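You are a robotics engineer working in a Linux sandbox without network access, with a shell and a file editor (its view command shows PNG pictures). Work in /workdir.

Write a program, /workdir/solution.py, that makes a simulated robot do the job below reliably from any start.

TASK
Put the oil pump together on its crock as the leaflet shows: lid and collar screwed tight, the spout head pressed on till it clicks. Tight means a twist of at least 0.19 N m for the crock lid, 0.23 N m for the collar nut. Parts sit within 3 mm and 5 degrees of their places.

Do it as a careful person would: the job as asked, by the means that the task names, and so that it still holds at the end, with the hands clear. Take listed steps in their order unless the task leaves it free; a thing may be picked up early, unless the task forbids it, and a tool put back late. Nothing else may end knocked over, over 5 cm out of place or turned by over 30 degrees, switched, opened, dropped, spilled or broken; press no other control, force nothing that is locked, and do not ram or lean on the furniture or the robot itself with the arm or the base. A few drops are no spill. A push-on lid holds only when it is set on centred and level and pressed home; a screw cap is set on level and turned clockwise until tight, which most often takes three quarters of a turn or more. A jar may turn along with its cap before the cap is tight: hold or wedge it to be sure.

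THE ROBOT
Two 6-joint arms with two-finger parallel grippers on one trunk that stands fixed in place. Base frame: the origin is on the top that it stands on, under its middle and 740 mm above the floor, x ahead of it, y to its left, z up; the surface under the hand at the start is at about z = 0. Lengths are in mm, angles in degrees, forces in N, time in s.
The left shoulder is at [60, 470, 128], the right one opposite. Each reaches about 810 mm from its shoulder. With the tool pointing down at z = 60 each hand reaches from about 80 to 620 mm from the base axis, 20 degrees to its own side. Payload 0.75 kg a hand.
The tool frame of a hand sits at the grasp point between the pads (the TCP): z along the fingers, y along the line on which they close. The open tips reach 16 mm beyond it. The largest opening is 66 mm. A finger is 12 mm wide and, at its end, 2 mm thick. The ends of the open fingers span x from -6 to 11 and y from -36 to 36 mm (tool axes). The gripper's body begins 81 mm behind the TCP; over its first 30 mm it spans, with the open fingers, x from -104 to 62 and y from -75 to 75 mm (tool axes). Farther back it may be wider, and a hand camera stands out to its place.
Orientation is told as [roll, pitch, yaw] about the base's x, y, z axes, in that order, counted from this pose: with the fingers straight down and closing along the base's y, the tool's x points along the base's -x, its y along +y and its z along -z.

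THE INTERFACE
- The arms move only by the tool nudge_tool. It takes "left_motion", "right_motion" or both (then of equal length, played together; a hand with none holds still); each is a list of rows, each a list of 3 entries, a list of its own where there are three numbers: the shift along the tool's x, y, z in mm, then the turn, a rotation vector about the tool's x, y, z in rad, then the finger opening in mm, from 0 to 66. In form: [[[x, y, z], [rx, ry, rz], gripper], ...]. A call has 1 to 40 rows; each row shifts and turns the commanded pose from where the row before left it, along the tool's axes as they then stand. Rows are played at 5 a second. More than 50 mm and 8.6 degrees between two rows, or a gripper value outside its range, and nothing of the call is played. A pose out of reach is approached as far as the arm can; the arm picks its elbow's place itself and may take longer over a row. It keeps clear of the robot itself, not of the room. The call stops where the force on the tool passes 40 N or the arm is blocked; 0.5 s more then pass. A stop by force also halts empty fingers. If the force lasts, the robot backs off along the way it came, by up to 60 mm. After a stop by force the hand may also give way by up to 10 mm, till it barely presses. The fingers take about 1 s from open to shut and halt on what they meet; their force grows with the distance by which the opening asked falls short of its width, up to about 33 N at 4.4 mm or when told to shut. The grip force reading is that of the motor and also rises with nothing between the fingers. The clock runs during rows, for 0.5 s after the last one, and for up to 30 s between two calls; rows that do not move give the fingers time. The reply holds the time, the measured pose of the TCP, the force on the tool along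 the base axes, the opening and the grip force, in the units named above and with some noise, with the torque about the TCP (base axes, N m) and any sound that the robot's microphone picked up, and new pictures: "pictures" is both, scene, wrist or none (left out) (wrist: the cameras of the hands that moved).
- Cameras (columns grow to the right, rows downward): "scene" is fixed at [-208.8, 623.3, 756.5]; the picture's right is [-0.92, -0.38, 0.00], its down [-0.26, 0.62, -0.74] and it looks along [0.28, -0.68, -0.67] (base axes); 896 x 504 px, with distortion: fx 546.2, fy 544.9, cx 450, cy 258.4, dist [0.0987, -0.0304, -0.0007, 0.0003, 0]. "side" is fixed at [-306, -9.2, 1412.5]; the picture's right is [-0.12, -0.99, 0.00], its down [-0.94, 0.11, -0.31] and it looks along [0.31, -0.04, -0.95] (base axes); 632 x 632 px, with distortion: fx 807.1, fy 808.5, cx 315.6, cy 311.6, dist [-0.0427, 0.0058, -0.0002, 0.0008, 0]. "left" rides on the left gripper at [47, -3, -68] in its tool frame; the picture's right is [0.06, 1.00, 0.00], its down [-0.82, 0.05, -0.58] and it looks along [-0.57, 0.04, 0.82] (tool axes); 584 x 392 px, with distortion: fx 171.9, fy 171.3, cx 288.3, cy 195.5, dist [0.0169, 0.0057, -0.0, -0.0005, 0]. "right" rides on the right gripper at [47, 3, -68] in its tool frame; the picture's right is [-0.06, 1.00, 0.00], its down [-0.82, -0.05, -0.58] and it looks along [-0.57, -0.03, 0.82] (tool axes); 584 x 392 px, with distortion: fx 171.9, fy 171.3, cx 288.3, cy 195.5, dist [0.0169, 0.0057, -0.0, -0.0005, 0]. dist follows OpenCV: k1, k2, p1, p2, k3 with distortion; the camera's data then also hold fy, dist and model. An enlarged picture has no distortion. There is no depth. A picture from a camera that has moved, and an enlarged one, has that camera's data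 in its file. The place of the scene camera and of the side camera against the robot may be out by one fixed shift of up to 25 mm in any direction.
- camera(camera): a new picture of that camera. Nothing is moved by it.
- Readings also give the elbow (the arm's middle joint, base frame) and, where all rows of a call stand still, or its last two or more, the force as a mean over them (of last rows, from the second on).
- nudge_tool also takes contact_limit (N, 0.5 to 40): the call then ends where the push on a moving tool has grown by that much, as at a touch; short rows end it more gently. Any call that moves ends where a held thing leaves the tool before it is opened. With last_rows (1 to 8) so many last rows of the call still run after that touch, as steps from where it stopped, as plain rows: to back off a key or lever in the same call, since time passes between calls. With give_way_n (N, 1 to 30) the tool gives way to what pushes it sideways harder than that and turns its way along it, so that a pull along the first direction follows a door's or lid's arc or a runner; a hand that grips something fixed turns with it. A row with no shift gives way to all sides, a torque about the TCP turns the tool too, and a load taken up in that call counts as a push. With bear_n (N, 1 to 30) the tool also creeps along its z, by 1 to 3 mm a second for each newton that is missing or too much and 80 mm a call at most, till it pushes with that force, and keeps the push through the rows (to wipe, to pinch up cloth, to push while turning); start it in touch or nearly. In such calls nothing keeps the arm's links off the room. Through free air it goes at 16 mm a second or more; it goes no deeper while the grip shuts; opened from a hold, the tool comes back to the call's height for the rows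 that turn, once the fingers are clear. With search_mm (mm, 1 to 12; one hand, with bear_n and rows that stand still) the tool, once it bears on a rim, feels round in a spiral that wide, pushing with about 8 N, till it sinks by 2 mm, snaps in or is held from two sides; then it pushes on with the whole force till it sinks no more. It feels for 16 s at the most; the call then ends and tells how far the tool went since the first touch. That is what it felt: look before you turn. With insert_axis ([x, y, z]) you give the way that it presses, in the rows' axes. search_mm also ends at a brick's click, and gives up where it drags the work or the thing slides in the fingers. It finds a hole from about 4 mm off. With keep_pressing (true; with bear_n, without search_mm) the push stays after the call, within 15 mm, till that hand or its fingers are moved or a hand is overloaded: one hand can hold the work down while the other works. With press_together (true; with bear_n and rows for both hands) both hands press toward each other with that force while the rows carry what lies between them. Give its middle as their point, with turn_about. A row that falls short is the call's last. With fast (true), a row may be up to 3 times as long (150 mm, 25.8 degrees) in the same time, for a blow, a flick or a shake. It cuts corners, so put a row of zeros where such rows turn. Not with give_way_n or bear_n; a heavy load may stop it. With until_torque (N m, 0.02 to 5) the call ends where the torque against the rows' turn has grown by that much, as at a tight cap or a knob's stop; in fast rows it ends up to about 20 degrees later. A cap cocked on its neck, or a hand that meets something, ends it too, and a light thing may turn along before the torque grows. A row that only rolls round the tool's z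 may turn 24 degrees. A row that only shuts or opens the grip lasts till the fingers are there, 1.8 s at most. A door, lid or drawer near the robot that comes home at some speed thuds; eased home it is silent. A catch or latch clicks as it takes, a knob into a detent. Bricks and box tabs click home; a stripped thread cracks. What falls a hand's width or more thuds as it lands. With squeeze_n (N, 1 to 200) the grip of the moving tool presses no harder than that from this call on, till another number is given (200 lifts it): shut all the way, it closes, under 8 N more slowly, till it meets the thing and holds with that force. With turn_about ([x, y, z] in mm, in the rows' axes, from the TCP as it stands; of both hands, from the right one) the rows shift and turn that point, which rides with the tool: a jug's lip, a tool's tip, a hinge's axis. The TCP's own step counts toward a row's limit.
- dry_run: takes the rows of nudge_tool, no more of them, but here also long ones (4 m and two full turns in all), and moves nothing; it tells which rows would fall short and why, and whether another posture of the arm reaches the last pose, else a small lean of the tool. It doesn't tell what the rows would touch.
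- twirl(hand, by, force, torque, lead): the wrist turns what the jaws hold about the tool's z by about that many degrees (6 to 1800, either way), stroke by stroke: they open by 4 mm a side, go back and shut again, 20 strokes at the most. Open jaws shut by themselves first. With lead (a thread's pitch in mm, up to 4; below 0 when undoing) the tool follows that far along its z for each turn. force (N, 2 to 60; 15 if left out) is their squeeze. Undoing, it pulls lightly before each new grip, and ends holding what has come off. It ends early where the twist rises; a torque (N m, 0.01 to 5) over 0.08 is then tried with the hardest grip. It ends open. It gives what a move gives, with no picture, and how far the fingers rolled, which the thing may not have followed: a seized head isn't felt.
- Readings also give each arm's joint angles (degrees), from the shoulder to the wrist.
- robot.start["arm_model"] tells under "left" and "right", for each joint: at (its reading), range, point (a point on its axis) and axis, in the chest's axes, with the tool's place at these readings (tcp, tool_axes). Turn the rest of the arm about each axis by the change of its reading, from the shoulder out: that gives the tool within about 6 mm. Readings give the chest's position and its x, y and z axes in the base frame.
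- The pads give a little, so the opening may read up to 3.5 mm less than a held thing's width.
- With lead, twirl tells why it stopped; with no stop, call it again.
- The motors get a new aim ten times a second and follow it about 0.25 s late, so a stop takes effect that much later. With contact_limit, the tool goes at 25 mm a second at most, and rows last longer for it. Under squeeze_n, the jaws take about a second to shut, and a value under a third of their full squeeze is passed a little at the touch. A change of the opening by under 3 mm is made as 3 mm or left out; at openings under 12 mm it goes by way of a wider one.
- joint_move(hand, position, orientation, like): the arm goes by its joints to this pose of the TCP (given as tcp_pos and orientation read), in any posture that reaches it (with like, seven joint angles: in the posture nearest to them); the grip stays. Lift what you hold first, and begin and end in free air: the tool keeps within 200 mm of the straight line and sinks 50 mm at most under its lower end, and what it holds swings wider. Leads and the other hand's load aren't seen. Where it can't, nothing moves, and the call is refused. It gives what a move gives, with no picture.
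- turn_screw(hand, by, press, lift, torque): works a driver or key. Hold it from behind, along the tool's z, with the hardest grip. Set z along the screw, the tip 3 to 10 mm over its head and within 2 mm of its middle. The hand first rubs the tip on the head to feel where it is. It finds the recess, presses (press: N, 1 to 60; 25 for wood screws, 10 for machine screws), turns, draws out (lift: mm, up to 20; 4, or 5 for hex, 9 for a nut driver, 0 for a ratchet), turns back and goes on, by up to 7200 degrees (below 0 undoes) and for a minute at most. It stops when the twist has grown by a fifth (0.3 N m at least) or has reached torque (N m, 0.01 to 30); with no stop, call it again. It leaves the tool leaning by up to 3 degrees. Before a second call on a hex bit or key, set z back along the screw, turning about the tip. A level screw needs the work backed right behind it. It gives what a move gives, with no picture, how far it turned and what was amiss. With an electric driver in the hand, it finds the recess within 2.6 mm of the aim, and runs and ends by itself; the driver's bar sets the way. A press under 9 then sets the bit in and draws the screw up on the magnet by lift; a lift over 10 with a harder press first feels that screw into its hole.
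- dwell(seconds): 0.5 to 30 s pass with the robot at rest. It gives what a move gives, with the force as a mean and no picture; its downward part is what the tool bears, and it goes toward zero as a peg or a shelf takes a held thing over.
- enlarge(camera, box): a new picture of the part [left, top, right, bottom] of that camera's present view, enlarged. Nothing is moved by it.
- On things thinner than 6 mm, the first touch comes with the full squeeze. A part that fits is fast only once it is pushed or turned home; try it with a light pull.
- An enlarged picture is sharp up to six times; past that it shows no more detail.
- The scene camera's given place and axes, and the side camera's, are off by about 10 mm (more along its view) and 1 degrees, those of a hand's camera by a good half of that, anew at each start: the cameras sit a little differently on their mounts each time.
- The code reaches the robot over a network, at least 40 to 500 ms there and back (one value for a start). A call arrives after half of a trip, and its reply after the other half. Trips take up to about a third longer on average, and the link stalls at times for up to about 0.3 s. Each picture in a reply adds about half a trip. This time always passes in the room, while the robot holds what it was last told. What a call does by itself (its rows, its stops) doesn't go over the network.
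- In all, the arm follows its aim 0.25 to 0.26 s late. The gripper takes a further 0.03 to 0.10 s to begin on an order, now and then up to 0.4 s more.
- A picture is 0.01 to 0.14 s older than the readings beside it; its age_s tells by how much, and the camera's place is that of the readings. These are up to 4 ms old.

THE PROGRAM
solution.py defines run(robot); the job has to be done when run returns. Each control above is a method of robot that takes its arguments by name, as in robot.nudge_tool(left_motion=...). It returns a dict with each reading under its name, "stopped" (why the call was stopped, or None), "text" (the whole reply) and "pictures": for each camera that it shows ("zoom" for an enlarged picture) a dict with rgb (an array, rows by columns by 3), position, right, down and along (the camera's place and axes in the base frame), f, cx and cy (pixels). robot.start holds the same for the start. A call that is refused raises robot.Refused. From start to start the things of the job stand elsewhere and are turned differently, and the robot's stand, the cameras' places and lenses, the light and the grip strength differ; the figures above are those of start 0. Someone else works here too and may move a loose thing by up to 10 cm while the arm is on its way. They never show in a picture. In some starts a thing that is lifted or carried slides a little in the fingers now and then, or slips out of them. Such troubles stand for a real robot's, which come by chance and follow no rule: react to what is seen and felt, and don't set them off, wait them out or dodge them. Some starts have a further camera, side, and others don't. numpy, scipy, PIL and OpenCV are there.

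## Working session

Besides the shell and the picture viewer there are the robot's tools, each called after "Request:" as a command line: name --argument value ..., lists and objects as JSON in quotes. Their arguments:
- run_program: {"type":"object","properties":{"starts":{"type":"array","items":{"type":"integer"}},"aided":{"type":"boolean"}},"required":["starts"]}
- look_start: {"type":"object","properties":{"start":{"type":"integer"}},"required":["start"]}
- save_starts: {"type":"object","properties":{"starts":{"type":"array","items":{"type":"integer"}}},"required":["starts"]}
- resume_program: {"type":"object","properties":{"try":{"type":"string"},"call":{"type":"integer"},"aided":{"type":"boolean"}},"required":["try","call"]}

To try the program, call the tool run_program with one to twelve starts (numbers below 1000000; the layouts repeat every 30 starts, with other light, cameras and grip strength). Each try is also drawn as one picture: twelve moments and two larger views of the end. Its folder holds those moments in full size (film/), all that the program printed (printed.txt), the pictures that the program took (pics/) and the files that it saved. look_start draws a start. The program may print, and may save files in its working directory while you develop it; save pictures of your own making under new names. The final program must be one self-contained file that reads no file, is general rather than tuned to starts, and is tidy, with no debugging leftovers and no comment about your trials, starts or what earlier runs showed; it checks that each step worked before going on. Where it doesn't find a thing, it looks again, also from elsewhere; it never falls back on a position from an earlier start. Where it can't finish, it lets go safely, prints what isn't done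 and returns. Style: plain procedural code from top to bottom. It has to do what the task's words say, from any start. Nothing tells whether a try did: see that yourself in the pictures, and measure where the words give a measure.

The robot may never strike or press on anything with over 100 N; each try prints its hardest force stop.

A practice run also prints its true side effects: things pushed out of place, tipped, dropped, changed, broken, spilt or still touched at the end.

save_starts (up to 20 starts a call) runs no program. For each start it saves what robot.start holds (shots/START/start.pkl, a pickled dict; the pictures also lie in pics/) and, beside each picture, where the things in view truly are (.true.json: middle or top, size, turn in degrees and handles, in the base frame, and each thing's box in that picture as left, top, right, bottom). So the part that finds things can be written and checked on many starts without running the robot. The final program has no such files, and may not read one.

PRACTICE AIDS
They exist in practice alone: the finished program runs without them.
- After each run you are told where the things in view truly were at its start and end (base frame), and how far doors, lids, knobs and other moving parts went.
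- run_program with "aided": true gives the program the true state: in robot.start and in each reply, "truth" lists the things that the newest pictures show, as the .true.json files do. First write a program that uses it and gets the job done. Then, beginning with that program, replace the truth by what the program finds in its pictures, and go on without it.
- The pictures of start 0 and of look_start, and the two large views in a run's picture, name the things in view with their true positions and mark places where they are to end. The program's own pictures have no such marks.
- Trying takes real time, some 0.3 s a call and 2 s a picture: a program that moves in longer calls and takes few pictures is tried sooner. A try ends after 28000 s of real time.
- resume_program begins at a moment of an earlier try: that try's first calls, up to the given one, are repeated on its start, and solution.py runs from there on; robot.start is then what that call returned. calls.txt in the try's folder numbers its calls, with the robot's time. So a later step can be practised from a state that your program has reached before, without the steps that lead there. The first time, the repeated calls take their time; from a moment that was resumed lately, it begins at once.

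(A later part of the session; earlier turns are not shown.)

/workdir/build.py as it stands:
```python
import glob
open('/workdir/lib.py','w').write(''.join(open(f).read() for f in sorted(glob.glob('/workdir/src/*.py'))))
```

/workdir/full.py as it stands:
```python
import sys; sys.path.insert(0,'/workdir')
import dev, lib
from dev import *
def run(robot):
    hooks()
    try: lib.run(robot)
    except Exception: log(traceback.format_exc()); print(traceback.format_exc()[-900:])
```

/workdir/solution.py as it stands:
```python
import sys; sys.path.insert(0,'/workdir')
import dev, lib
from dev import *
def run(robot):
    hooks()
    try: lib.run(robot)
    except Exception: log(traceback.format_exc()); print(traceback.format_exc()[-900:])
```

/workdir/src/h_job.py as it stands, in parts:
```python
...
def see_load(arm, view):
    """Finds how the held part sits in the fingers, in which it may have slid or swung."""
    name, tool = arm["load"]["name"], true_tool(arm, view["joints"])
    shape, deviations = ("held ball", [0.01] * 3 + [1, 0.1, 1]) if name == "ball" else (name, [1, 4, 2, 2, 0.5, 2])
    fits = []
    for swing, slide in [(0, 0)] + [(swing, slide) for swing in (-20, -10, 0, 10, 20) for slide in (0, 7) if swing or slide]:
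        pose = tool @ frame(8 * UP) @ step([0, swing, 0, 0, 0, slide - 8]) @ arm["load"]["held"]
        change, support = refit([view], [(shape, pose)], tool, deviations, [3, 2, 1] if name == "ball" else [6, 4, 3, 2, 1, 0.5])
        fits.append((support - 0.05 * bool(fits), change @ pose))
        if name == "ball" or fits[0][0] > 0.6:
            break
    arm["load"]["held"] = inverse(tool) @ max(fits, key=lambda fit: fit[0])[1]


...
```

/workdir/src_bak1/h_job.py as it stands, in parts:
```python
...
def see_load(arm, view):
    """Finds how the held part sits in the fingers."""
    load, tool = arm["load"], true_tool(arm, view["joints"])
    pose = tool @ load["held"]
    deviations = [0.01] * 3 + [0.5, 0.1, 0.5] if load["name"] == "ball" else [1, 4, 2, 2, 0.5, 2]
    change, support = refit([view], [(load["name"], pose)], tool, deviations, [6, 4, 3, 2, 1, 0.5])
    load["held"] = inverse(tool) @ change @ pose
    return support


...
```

View /workdir/v/a.png

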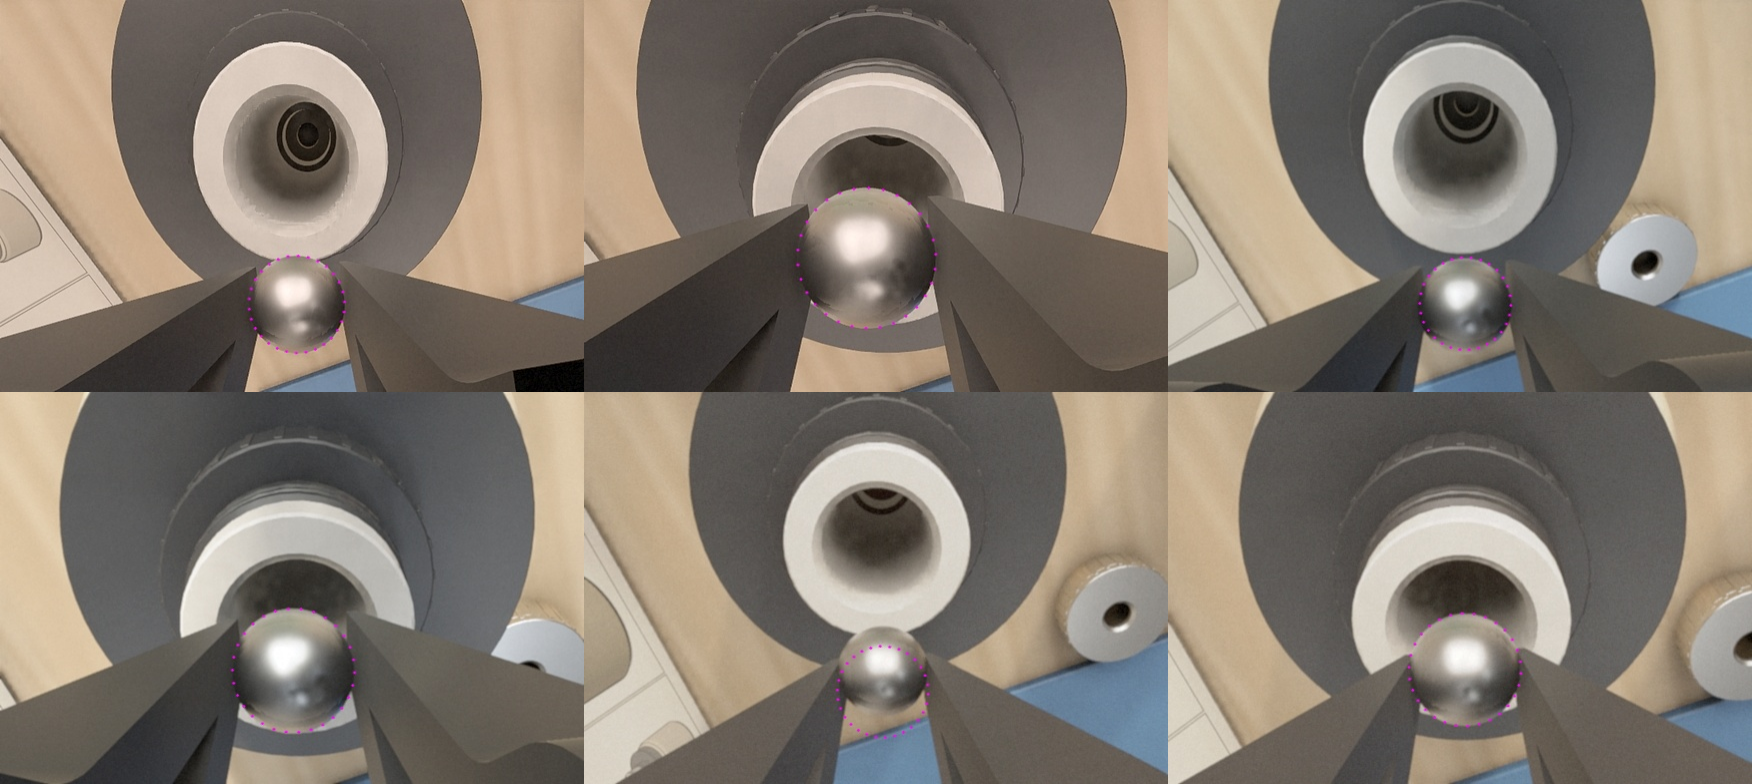

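```bash
cd /workdir && python - <<'E'
import re
p='src/h_job.py'; s=open(p).read()
s=s.replace('''("held ball", [0.01] * 3 + [1, 0.1, 1])''','''("held ball", [0.01] * 3 + [2, 0.1, 2])''')
s=s.replace('''deviations, [3, 2, 1] if name == "ball" else [6, 4, 3, 2, 1, 0.5])''','''deviations, [6, 4, 3, 2, 1, 0.5])''')
s=s.replace('''if name == "ball" or fits[0][0] > 0.6:''','''if fits[0][0] > 0.6:''')
open(p,'w').write(s)
E
python build.py && cp full.py solution.py
```

```text
(no output)
```

Request:
run_program --starts '[6,15,3,5]' --aided true

```text
start 6: the program ran to its end; ended at 457 s after 336 calls; force stops 0; side effects: none; picture: runs/028_start6/film.png
truly, at the start (base frame, mm): pump barrel middle [-23.0, -339.0, 15.0], turned -84.0 degrees; valve ball middle [136.0, -155.0, 9.0], turned -104.0 degrees; pump spring middle [63.0, -150.0, 11.0], turned 7.0 degrees; piston rod middle [115.0, -307.0, 56.0], turned -84.0 degrees; crock lid middle [175.0, 123.0, 30.0], turned 108.0 degrees; collar nut middle [82.0, 238.0, 19.0], turned -81.0 degrees; spout head middle [228.0, 364.0, 17.0], turned 72.0 degrees; oil pump leaflet middle [436.0, -57.0, 133.0], turned -89.0 degrees; stoneware crock middle [187.0, -20.0, 54.0], turned -90.0 degrees; green drying board middle [160.0, -262.0, 15.0], turned -84.0 degrees; blue drying board middle [125.0, 227.0, 4.0], turned -86.0 degrees
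truly, at the end (base frame, mm): pump barrel middle [191.0, -21.0, 88.0], turned -144.0 degrees; valve ball middle [191.0, -21.0, 40.0], turned 75.0 degrees; pump spring middle [63.0, -150.0, 11.0], turned 7.0 degrees; piston rod middle [115.0, -307.0, 56.0], turned -84.0 degrees; crock lid middle [191.0, -21.0, 117.0], turned 51.0 degrees; collar nut middle [82.0, 238.0, 19.0], turned -81.0 degrees; spout head middle [228.0, 364.0, 17.0], turned 72.0 degrees; green drying board middle [160.0, -262.0, 15.0], turned -84.0 degrees; blue drying board middle [125.0, 227.0, 4.0], turned -86.0 degrees; stoneware crock middle [191.0, -21.0, 54.0], turned -95.0 degrees; oil pump leaflet middle [436.0, -57.0, 133.0], turned -89.0 degrees; napkin middle [362.0, -571.0, 16.0], its own corners [[402.0, -603.0, 1.0], [350.0, -662.0, 16.0], [258.0, -541.0, 1.0], [460.0, -445.0, 1.0]], 34% lying open
Mishap: something is in the way of the fingers at the spring.
Mishap: there is no room to grasp the spring.
Mishap: there is no room to grasp the spring.
Mishap: there is no room to grasp the spring.
Mishap: there is no room to grasp the spring.
Mishap: there is no room to grasp the spring.
Not done: spring, rod, collar, spout.

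start 15: the program ran to its end; ended at 825 s after 583 calls; force stops 0; side effects: pump head is still touched; picture: runs/028_start15/film.png
truly, at the start (base frame, mm): pump barrel middle [270.0, -368.0, 60.0], turned -165.0 degrees; valve ball middle [74.0, -178.0, 17.0], turned -29.0 degrees; pump spring middle [232.0, -205.0, 34.0], turned -90.0 degrees; piston rod middle [117.0, -290.0, 56.0], turned -90.0 degrees; crock lid middle [213.0, 167.0, 31.0], turned 19.0 degrees; collar nut middle [32.0, 178.0, 17.0], turned -153.0 degrees; spout head middle [2.0, 305.0, 15.0], turned -131.0 degrees; oil pump leaflet middle [439.0, -17.0, 133.0], turned -95.0 degrees; stoneware crock middle [187.0, -20.0, 54.0], turned -90.0 degrees; green drying board middle [167.0, -250.0, 15.0], turned -90.0 degrees; blue drying board middle [169.0, 221.0, 4.0], turned -86.0 degrees
truly, at the end (base frame, mm): pump barrel middle [190.0, -21.0, 88.0], turned -36.0 degrees; valve ball middle [190.0, -21.0, 40.0], turned -41.0 degrees; pump spring middle [189.0, -21.0, 78.0], turned -70.0 degrees; piston rod middle [190.0, -21.0, 152.0], turned -50.0 degrees; crock lid middle [190.0, -21.0, 117.0], turned -74.0 degrees; collar nut middle [190.0, -21.0, 142.0], turned -11.0 degrees; spout head middle [16.0, 284.0, 311.0], turned -115.0 degrees; green drying board middle [166.0, -252.0, 15.0], turned -90.0 degrees; blue drying board middle [169.0, 221.0, 4.0], turned -86.0 degrees; stoneware crock middle [190.0, -21.0, 54.0], turned -92.0 degrees; napkin middle [362.0, -571.0, 16.0], its own corners [[403.0, -603.0, 1.0], [351.0, -662.0, 16.0], [258.0, -541.0, 1.0], [460.0, -445.0, 1.0]], 34% lying open; oil pump leaflet middle [439.0, -17.0, 133.0], turned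 -95.0 degrees
Mishap: the left hand did not get where it was sent (None).
Mishap: the left hand did not get where it was sent (None).
Mishap: the left hand did not get where it was sent (None).
Mishap: the left hand did not get where it was sent (None).
Mishap: the left hand did not get where it was sent (None).
Mishap: the left hand did not get where it was sent (None).
Mishap: the spout is still in the hand.
Mishap: the left hand did not get where it was sent (None).
Mishap: the left hand did not get where it was sent (None).
Mishap: the left hand did not get where it was sent (None).
Mishap: the left hand did not get where it was sent (None).
Mishap: the left hand did not get where it was sent (None).
Not done: spout.

start 3: the program ran to its end; ended at 898 s after 565 calls; force stops 0; side effects: none; picture: runs/028_start3/film.png
truly, at the start (base frame, mm): pump barrel middle [49.0, -223.0, 68.0], turned 72.0 degrees; valve ball middle [117.0, -205.0, 17.0], turned -90.0 degrees; pump spring middle [266.0, -180.0, 34.0], turned 40.0 degrees; piston rod middle [117.0, -290.0, 56.0], turned -90.0 degrees; crock lid middle [225.0, 186.0, 31.0], turned -170.0 degrees; collar nut middle [104.0, 88.0, 11.0], turned -90.0 degrees; spout head middle [4.0, 277.0, 17.0], turned -120.0 degrees; oil pump leaflet middle [439.0, 55.0, 133.0], turned -98.0 degrees; stoneware crock middle [187.0, -20.0, 54.0], turned -90.0 degrees; blue drying board middle [167.0, 220.0, 4.0], turned -90.0 degrees; green drying board middle [167.0, -250.0, 15.0], turned -90.0 degrees
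truly, at the end (base frame, mm): pump barrel middle [186.0, -21.0, 88.0], turned -38.0 degrees; valve ball middle [186.0, -21.0, 40.0], turned 41.0 degrees; pump spring middle [186.0, -21.0, 78.0], turned 52.0 degrees; piston rod middle [186.0, -22.0, 152.0], turned -42.0 degrees; crock lid middle [187.0, -21.0, 117.0], turned 102.0 degrees; collar nut middle [187.0, -21.0, 142.0], turned 163.0 degrees; spout head middle [156.0, -22.0, 201.0], turned -89.0 degrees; green drying board middle [167.0, -251.0, 15.0], turned -90.0 degrees; blue drying board middle [167.0, 220.0, 4.0], turned -90.0 degrees; stoneware crock middle [187.0, -21.0, 54.0], turned -91.0 degrees; oil pump leaflet middle [439.0, 55.0, 133.0], turned -98.0 degrees; napkin middle [362.0, -571.0, 16.0], its own corners [[402.0, -603.0, 1.0], [350.0, -662.0, 16.0], [258.0, -541.0, 1.0], [460.0, -445.0, 1.0]], 34% lying open
The pump is put together.

start 5: the program ran to its end; ended at 876 s after 623 calls; force stops 0; side effects: none; picture: runs/028_start5/film.png
truly, at the start (base frame, mm): pump barrel middle [27.0, -328.0, 68.0], turned 167.0 degrees; valve ball middle [15.0, -154.0, 9.0], turned 102.0 degrees; pump spring middle [237.0, -151.0, 26.0], turned 72.0 degrees; piston rod middle [79.0, -298.0, 56.0], turned -92.0 degrees; crock lid middle [177.0, 220.0, 31.0], turned -90.0 degrees; collar nut middle [218.0, 107.0, 17.0], turned 53.0 degrees; spout head middle [6.0, 273.0, 25.0], turned -113.0 degrees; oil pump leaflet middle [378.0, 11.0, 133.0], turned -90.0 degrees; stoneware crock middle [137.0, -20.0, 54.0], turned -90.0 degrees; green drying board middle [130.0, -260.0, 15.0], turned -92.0 degrees; blue drying board middle [117.0, 220.0, 4.0], turned -90.0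 degrees
truly, at the end (base frame, mm): pump barrel middle [139.0, -22.0, 88.0], turned -156.0 degrees; valve ball middle [139.0, -22.0, 40.0], turned 60.0 degrees; pump spring middle [138.0, -22.0, 78.0], turned 102.0 degrees; piston rod middle [138.0, -22.0, 152.0], turned -93.0 degrees; crock lid middle [138.0, -21.0, 117.0], turned -62.0 degrees; collar nut middle [138.0, -21.0, 142.0], turned -159.0 degrees; spout head middle [415.0, 310.0, 15.0], turned 82.0 degrees; green drying board middle [130.0, -260.0, 15.0], turned -92.0 degrees; blue drying board middle [117.0, 220.0, 4.0], turned -90.0 degrees; napkin middle [312.0, -571.0, 16.0], its own corners [[352.0, -603.0, 1.0], [300.0, -662.0, 16.0], [208.0, -541.0, 1.0], [410.0, -445.0, 1.0]], 34% lying open; stoneware crock middle [138.0, -21.0, 54.0], turned -92.0 degrees; oil pump leaflet middle [378.0, 11.0, 133.0], turned -90.0 degrees
Mishap: the fingers did not close on the spout.
Mishap: the spout slipped out of the fingers.
Mishap: there is no room to grasp the spout.
Mishap: there is no room to grasp the spout.
Mishap: there is no room to grasp the spout.
Mishap: there is no room to grasp the spout.
Not done: spout.
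```

```bash
cd /workdir && grep -v "(fit)" runs/028_start6/trace.txt | cut -c1-260 | head -150
```

```text
[34]   calibration support 0.76
[34] KEPT w_lid_34
[34] ===== lid
[37]   fit crock [-0.   0.  -0.   0.3  1.3  0.9] 0.75 at [193.4 -21.1   0.3]
[39]   fit lid [-0.1 -0.4 -0.1  0.2 -0.5 -0.6] 0.76 at [181.3 124.6   7.4]
[39]   score lid 1 1.03 [181.3 124.6   7.4] tilt 8
[40] plan lid price 10.3 rest None depth 11 lean 0 tilt 8 28.5 66 [ 72.3  16.4 104.7  -3.5  68.8 129.3] 1.6s
[42]   fit lid [ 0.5  0.4  0.1 -0.7  1.4  0.9] 0.81 at [180.4 126.2   8.4]
[42]   score lid 1 1.05 [180.4 126.2   8.4] tilt 9
[44]   settle 2 [ -1.8  -1.7 -22.1] -> [-0.  -0.1  0.1 -0.   0.2 -0.2]
[50]   glide True 87->55 now 55.4 lag [-0.6  0.9 -0.2  0.5 -0.4 -0. ] lat 1.2 Fz [4, 4, 4, 4, 4, 4]
[53]   glide True 55->48 now 47.0 lag [ 0.2  0.4 -0.5] lat 0.6 Fz [5, 4, 4]
[53]   settle 0 [-0.1 -0.1  0.5] -> [-0.2 -0.2 -0.  -0.1 -0.1  0.5]
[54]   grip 0 -> 51.5 32.4
[58]   glide True 46->70 now 71.5 lag [ 4.   0.6  0.5 -1.2] lat 2.4 Fz [-5, -8, -7, -6]
[60]   settle 1 [ 2.2 -1.4 10.1] -> [ 0.   1.   0.   0.  -1.   0.6]
[61]   fit lid [0.4 0.3 0.2 0.  0.4 0. ] 0.69 at [255.6 -22.  123.9]
[61]   fit crock [ 0.  -0.  -0.  -0.3  1.  -0.4] 0.73 at [193.1 -20.   -0. ]
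[72]   settle 11 [32.5 53.4  8.8] -> [ 0.1  0.5 -0.   0.1  0.6  0.3]
[73]   fit lid [-0.  -0.   0.  -0.   0.  -0.1] 0.73 at [193.4 -20.1 115.5]
[74]   settle 1 [0.1 0.6 0.4] -> [ 0.1  0.4  0.1 -0.3 -0.1 -0.1]
[80]   glide True 115->100 now 103.2 lag [-0.   1.   3.3  2.8  0.7  3.2] lat 0.8 Fz [3, 1, 2, 4, 8, 14]
[82]   glide False 100->98 now 103.2 lag [5.2] lat 0.1 Fz [15, -3]
[83]   grip 66 -> 65.5 0.1
[88]   glide True 142->172 now 171.0 lag [4.  2.8 2.4 0.8 0.5] lat 1.1 Fz [-1, -1, -4, -6, -6]
[90]   fit crock [-0.  -0.   0.  -2.5  1.6 -9.3] 0.25 at [190.7 -18.5  -9.2]
[90]   fit crock+lid [-0.   0.   0.   0.3 -1.   9.1] 0.75 at [193.5 -21.  103.2]
[90]   fit crock+lid [-0.   0.   0.   0.3 -1.2  1. ] 0.78 at [193.5 -21.2 103. ]
[90]   fit lid [ 0.1 -0.2 -0.   0.1 -0.2  8.3] 0.67 at [193.4 -21.  103.3]
[90]   fit crock [-0.   0.  -0.  -0.1  0.   0.4] 0.67 at [193.4 -21.2   1.4]
[90]   on_stack lid True [-0.1  0.2 -0.  -0.   0.2  8. ]
[90]   truth lid [187.0, -20.0, 125.0] yaw 48.0 tilt 0 [102.0, 148.0] {}
[92]   settle 1 [ -1.2   1.3 -15.6] -> [ 0.1  0.4 -0.1  0.5  0.5 -2.1]
[102]   glide True 170->140 now 137.8 lag [-1.7 -0.3 -3.8 -1.3  0.1 -0.2  1.4 -0.5  1.5 -2. ] lat 0.9 Fz [0, 4, 2, 3, 3, 2, 4, 4, 4, 1]
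[104]   settle 2 [-0.8  0.2  2. ] -> [-0.1 -0.1  0.3 -0.2 -0.1 -1.1]
[105]   grip 0 -> 52.3 33.4
[106]   screw 156.0 did 155.3 twist 0.08 [196.8 -19.9 138.6] F [-1.7 11.5  5.9]
[107]   screw 156.0 did 155.8 twist 0.02 [198.9 -22.7 136. ] F [-2.4 11.1  7.1]
[108]   grip 66 -> 65.8 0.1
[112]   settle 1 [ 0.9 -0.3 -3.7] -> [-0.1  0.   0.1  1.2 -0.2  1.9]
[114]   glide True 142->136 now 135.7 lag [-0.6 -0.7] lat 0.4 Fz [2, 2]
[114]   settle 0 [-0.4  0.2  0.7] -> [-0.1 -0.2 -0.2 -0.4  0.2  0.7]
[115]   grip 0 -> 51.2 33.2
[116]   screw 156.0 did 155.7 twist 0.09 [198.1 -21.7 132.8] F [ 2.6 -4.7 11. ]
[117]   screw 156.0 did 155.7 twist 0.10 [195.5 -19.4 130.6] F [-1.9  7.2  6.3]
[118]   grip 66 -> 65.8 0.1
[122]   settle 1 [-0.2 -1.3 -7.1] -> [ 0.1  0.4  0.1  1.4 -0.5 -2.7]
[124]   glide True 139->133 now 133.3 lag [1.  0.4] lat 0.6 Fz [4, 3]
[124]   settle 0 [-0.1 -0.3 -0.4] -> [-0.1 -0.3  0.  -0.1 -0.3 -0.4]
[125]   grip 0 -> 52.8 33.2
[126]    !! stopped in row 23 (left hand): the torque grew by the amount asked; the commanded pose is now the measured one stopped in row 23 (left hand): the torque grew by the amount asked; the commanded pose is now the measured one
[126]   screw 156.0 did 89.5 twist -0.19 [197.4 -21.  131.7] F [-2.7 12.9 -6.7]
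[127]   screw 4.0 did 1.7 twist 0.22 [197.5 -20.9 131.4] F [ 1.2 -5.6 16.7]
[128]   screw 2.3 did 2.1 twist 0.24 [197.5 -20.8 131.1] F [ 0.6 -3.3 17.1]
[129]   screw 2.0 did 1.7 twist 0.25 [197.5 -20.8 131. ] F [-1.1 -2.6 18. ]
[130]   screw 1.9 did 2.2 twist 0.24 [197.4 -20.9 130.8] F [-0.8  0.8 20. ]
[131]   screw 2.0 did 1.6 twist 0.28 [197.3 -21.  130.2] F [-1.4  1.9 18.9]
[132]   screw 1.5 did 1.5 twist 0.30 [197.3 -20.9 130.1] F [-0.4 -2.4 20.2]
[133]   screw 1.5 did 1.1 twist 0.35 [197.3 -21.  130.1] F [-0.9 -0.6 20.6]
[134]   screw 1.5 did 1.6 twist 0.36 [197.2 -20.9 130.1] F [ 1.1 -5.4 20.7]
[135]   screw 1.5 did 1.6 twist 0.41 [197.2 -20.9 130.2] F [ 0.  -4.  20.3]
[136]   grip 66 -> 65.3 0.0
[139]   fit crock [ -0.   -0.    0.   -0.2   1.1 -16.5] 0.25 at [193.2 -20.1 -15.1]
[139]   fit crock+lid [-0.   0.   0.   4.4 -0.7 -0.2] 0.79 at [197.8 -21.9  95.1]
[139]   fit lid [ 0.1 -0.2 -0.   0.1 -0.1  0.2] 0.68 at [197.7 -21.8  95.4]
[139]   fit crock [-0.  -0.  -0.  -0.1 -0.1 -0.4] 0.69 at [197.7 -22.    0.7]
[139]   on_stack lid True [-0.1  0.2 -0.   0.   0.2  0.6]
[139]   truth lid [191.0, -21.0, 117.0] yaw 51.0 tilt 0 [94.0, 140.0] {}
[139]   truth lid [191.0, -21.0, 117.0] yaw 51.0 tilt 0 [94.0, 140.0] {}
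[139]   truth crock [191.0, -21.0, 54.0] yaw -95.0 tilt 0 [0.0, 108.0] {}
[139] KEPT w_barrel_139
[139] ===== barrel
[142]   fit crock+lid [ 0.  -0.  -0.  -0.3 -2.8  1.2] 0.83 at [197.4 -24.9  96. ]
[144]   fit barrel [-0.   0.1  0.2 -0.5  0.6 -0.9] 0.79 at [  40.3 -335.8   13.8]
[144]   score barrel 1 0.99 [  40.3 -335.8   13.8] tilt 90
[144]   score barrel 1 0.73 [ -73.5 -347.1   18.4] tilt 96
[195] plan barrel price 44.1 rest None depth 12 lean 72 tilt 27 65 43.2 [128.4  -1.7 141.2  -1.4  68.2 124.7] 2.4s
[197]   fit barrel [ 0.   0.  -0.2  1.1  0.1  1.2] 0.78 at [  41.4 -335.9   15.1]
[197]   score barrel 1 0.96 [  41.4 -335.9   15.1] tilt 90
[197]   score barrel 1 0.75 [ -79.9 -347.8   12.8] tilt 87
[199]   settle 2 [  1.2  -1.4 -17.7] -> [-0.2  0.1  0.1  0.2  0.5 -1.9]
[205]   glide True 62->33 now 32.7 lag [-0.1 -0.6  0.3 -0.4  0.9 -0.5] lat 0.8 Fz [5, 5, 4, 4, 5, 4]
[208]   glide True 33->26 now 26.6 lag [-0.3  0.1  0.2] lat 0.7 Fz [5, 6, 4]
[208]   settle 0 [-0.4 -0.1 -0.2] -> [ 0.4  0.1  0.1 -0.4 -0.1 -0.2]
[209]   grip 0 -> 29.9 19.8
[213]   glide True 26->50 now 49.6 lag [ 0.3  0.3 -0.3  0.2] lat 1.7 Fz [-9, -8, -6, -8]
[215]   settle 1 [ 0.5  1.1 12.4] -> [ 0.  -0.5  0.   0.8 -0.8  0.9]
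[216]   fit barrel [ 0.2  0.4  0.   0.  -0.2  0.1] 0.78 at [227.1 -35.5 157. ]
[216]   fit crock+lid [-0.  -0.  -0.  -0.5 -0.9 -2.1] 0.64 at [196.8 -25.8  93.8]
[216]   fit lid [ 0.   0.   0.   0.1  0.  -0.2] 0.59 at [196.7 -25.8  93.6]
[221]   settle 5 [-28.8 -12.2  11.3] -> [-0.   0.1  0.8 -0.4  0.4 -0.2]
[222]   fit barrel [ 0. -0.  0.  0. -0. -0.] 0.76 at [197.4 -26.7 145.9]
[222]   fit lid [ 0.   0.  -0.  -0.6 -0.   1.6] 0.65 at [197.3 -25.8  95.2]
[227]   settle 5 [ 0.1  0.8 -1.8] -> [-0.   0.2 -0.2 -0.4 -0.5  0.7]
[233]   glide True 148->133 now 133.7 lag [ 2.1  1.9  0.3  0.4 -0.6  0.5] lat 0.7 Fz [2, 4, 3, 3, 2, 3]
[243]   glide True 133->87 now 87.2 lag [-0.4  1.4 -1.4 -0.5  0.4  0.8 -0.6  0.5 -0.9  0.3] lat 1.0 Fz [3, 3, 3, 3, 3, 3, 3, 2, 2, 3]
[244]   grip 43.2 -> 42.9 0.0
[249]   glide True 150->180 now 179.7 lag [ 5.2  0.9  0.4 -1.4  0.7] lat 0.9 Fz [-5, -6, -7, -5, -6]
[251]   fit crock+lid [ 0.  -0.  -0.  -0.2  1.2  1.1] 0.67 at [197.5 -24.7  96.3]
[251]   fit crock+lid+barrel [ 0.  -0.  -0.  -0.1  1.3  1.4] 0.82 at [197.2 -24.6  29.2]
[251]   fit barrel [-0.1 -0.   0.   0.2  0.3  1.5] 0.75 at [196.9 -24.8  30.7]
[251]   fit crock+lid [ 0.  -0.  -0.   0.   0.  -0.3] 0.82 at [197.6 -24.7  96.4]
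[251]   on_stack barrel True [ 0.1  0.   0.  -0.2 -0.3  1.7]
[251]   truth barrel [191.0, -21.0, 88.0] yaw -144.0 tilt 0 [28.0, 148.0] {}
[251]   truth barrel [191.0, -21.0, 88.0] yaw -144.0 tilt 0 [28.0, 148.0] {}
[251]   truth crock [191.0, -21.0, 54.0] yaw -95.0 tilt 0 [0.0, 108.0] {}
[251] KEPT w_ball_251
[251] ===== ball
[253]   fit ball [-0.   0.   0.   0.5  1.3 -0. ] 0.37 at [ 141.7 -157.1   -0. ]
[253]   score ball 1 0.75 [ 141.7 -157.1   -0. ] tilt 0
[254] plan ball price 8.8 rest None depth 10 lean 0 tilt 0 9 42 [ 74.3   7.6 124.4   3.8  49.1 146.3] 1.7s
[256]   fit ball [ 0.   0.  -0.   0.6 -3.  -0. ] 0.34 at [ 142.3 -160.1   -0. ]
[256]   score ball 1 0.73 [ 142.3 -160.1   -0. ] tilt 0
[258]   settle 2 [  5.5   0.2 -23. ] -> [-0.1 -0.2  0.  -0.3 -0.8 -1.9]
[264]   glide True 59->27 now 27.2 lag [-0.7  0.   0.8 -0.2 -0.3  0.2] lat 0.8 Fz [4, 4, 5, 4, 4, 4]
[267]   glide True 27->19 now 19.2 lag [ 0.9 -0.7  0.2] lat 0.6 Fz [5, 4, 4]
[267]   settle 0 [ 0.3 -0.3 -0.2] -> [-0.1 -0.  -0.2  0.3 -0.3 -0.2]
[268]   grip 0 -> 16.9 9.8
[272]   glide True 18->42 now 41.9 lag [ 2.2 -0.1  0.1 -0.2] lat 2.5 Fz [-7, -8, -7, -9]
[277]   settle 4 [ 1.1 -1.6 21.7] -> [ 0.2  0.2  0.  -0.6 -0.4 -1. ]
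[278]   fit held ball [ 0.   0.  -0.   2.  -0.1 -1.9] 0.73 at [204.3  -7.  164.9]
[278]   fit crock+lid+barrel [ 0.   0.  -0.   0.1 -0.7  0.6] 0.84 at [197.3 -25.2  29.5]
[278]   fit barrel [-0.   0.  -0.  -0.1  0.1  0.8] 0.73 at [197.4 -25.4  30.3]
[283]   settle 5 [  6.6 -18.7   7.6] -> [ 0.4 -0.  -0.  -0.  -0.5  1.1]
[284]   fit held ball [ 0.   0.  -0.   0.  -0.  -0.3] 0.72 at [197.6 -24.9 158.7]
[284]   fit barrel [-0.   0.   0.   0.2 -0.3 -0. ] 0.81 at [197.3 -25.   30.3]
[286]   settle 2 [-0.4 -0.3  1.4] -> [-0.1  0.3  0.1 -0.3  0.2 -0.5]
[287]   glide True 157->156 now 156.6 lag [1.1] lat 0.9 Fz [3]
[288]   grip 42 -> 41.6 0.0
[293]   glide True 172->202 now 205.6 lag [ 3.4  0.2 -1.   0.2 -3.6] lat 1.1 Fz [-7, -5, -6, -5, -5]
[295]   fit crock+lid+barrel [ 0.  -0.   0.  -0.3  0.6 -0.8] 0.83 at [197.4 -24.6  29.5]
[297]   settle 1 [  2.7  -2.8 -10.4] -> [ 0.1 -0.1  0.   1.  -0.6  0.7]
[298]   fit barrel [ 0.   0.  -0.  -0.3  0.7  0.9] 0.88 at [197.7 -25.3  30.4]
[298]   bore 0.76
[298]   on_stack ball True [0. 0. 0. 0. 0. 0.]
[298]   truth ball [191.0, -21.0, 40.0] yaw 75.0 tilt 46 [25.0, 55.0] {}
[298]   truth ball [191.0, -21.0, 40.0] yaw 75.0 tilt 46 [25.0, 55.0] {}
[298]   truth crock [191.0, -21.0, 54.0] yaw -95.0 tilt 0 [0.0, 108.0] {}
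[298] KEPT w_spring_298
[298] ===== spring
[300]   fit spring [ 4.4  0.5 -3.6 -1.3  1.3 -5.6] 0.58 at [  68.5 -177.2    3.3]
[300]   score spring 1 0.71 [  68.5 -177.2    3.3] tilt 86
[301] plan spring price 31.7 rest None depth 13 lean 72 tilt 14 46 47 [ 88.9  19.  108.5   2.9  67.4  -2.3] 1.2s
[303]   fit spring [ 1.4 -0.1  2.7  0.2 -3.3 -5.7] 0.63 at [  69.8 -180.4   -3.1]
[303]   score spring 1 0.82 [  69.8 -180.4   -3.1] tilt 84
[305]   settle 2 [ -4.6  -1.6 -28.2] -> [ 0.1  0.3  0.1 -0.1 -0.3 -5.3]
[311]   glide True 53->21 now 20.4 lag [-0.5 -0.  -1.   1.4 -0.4 -1.2] lat 1.1 Fz [4, 4, 3, 5, 4, 4]
[315]   glide False 21->14 now 17.6 lag [0.3 2.1 4.2] lat 1.5 Fz [4, 6, 15, 0]
[315]   EXC Mishap('something is in the way of the fingers at the spring')
[315]   truth spring [63.0, -150.0, 11.0] yaw 7.0 tilt 90 [-3.0, 26.0] {}
```

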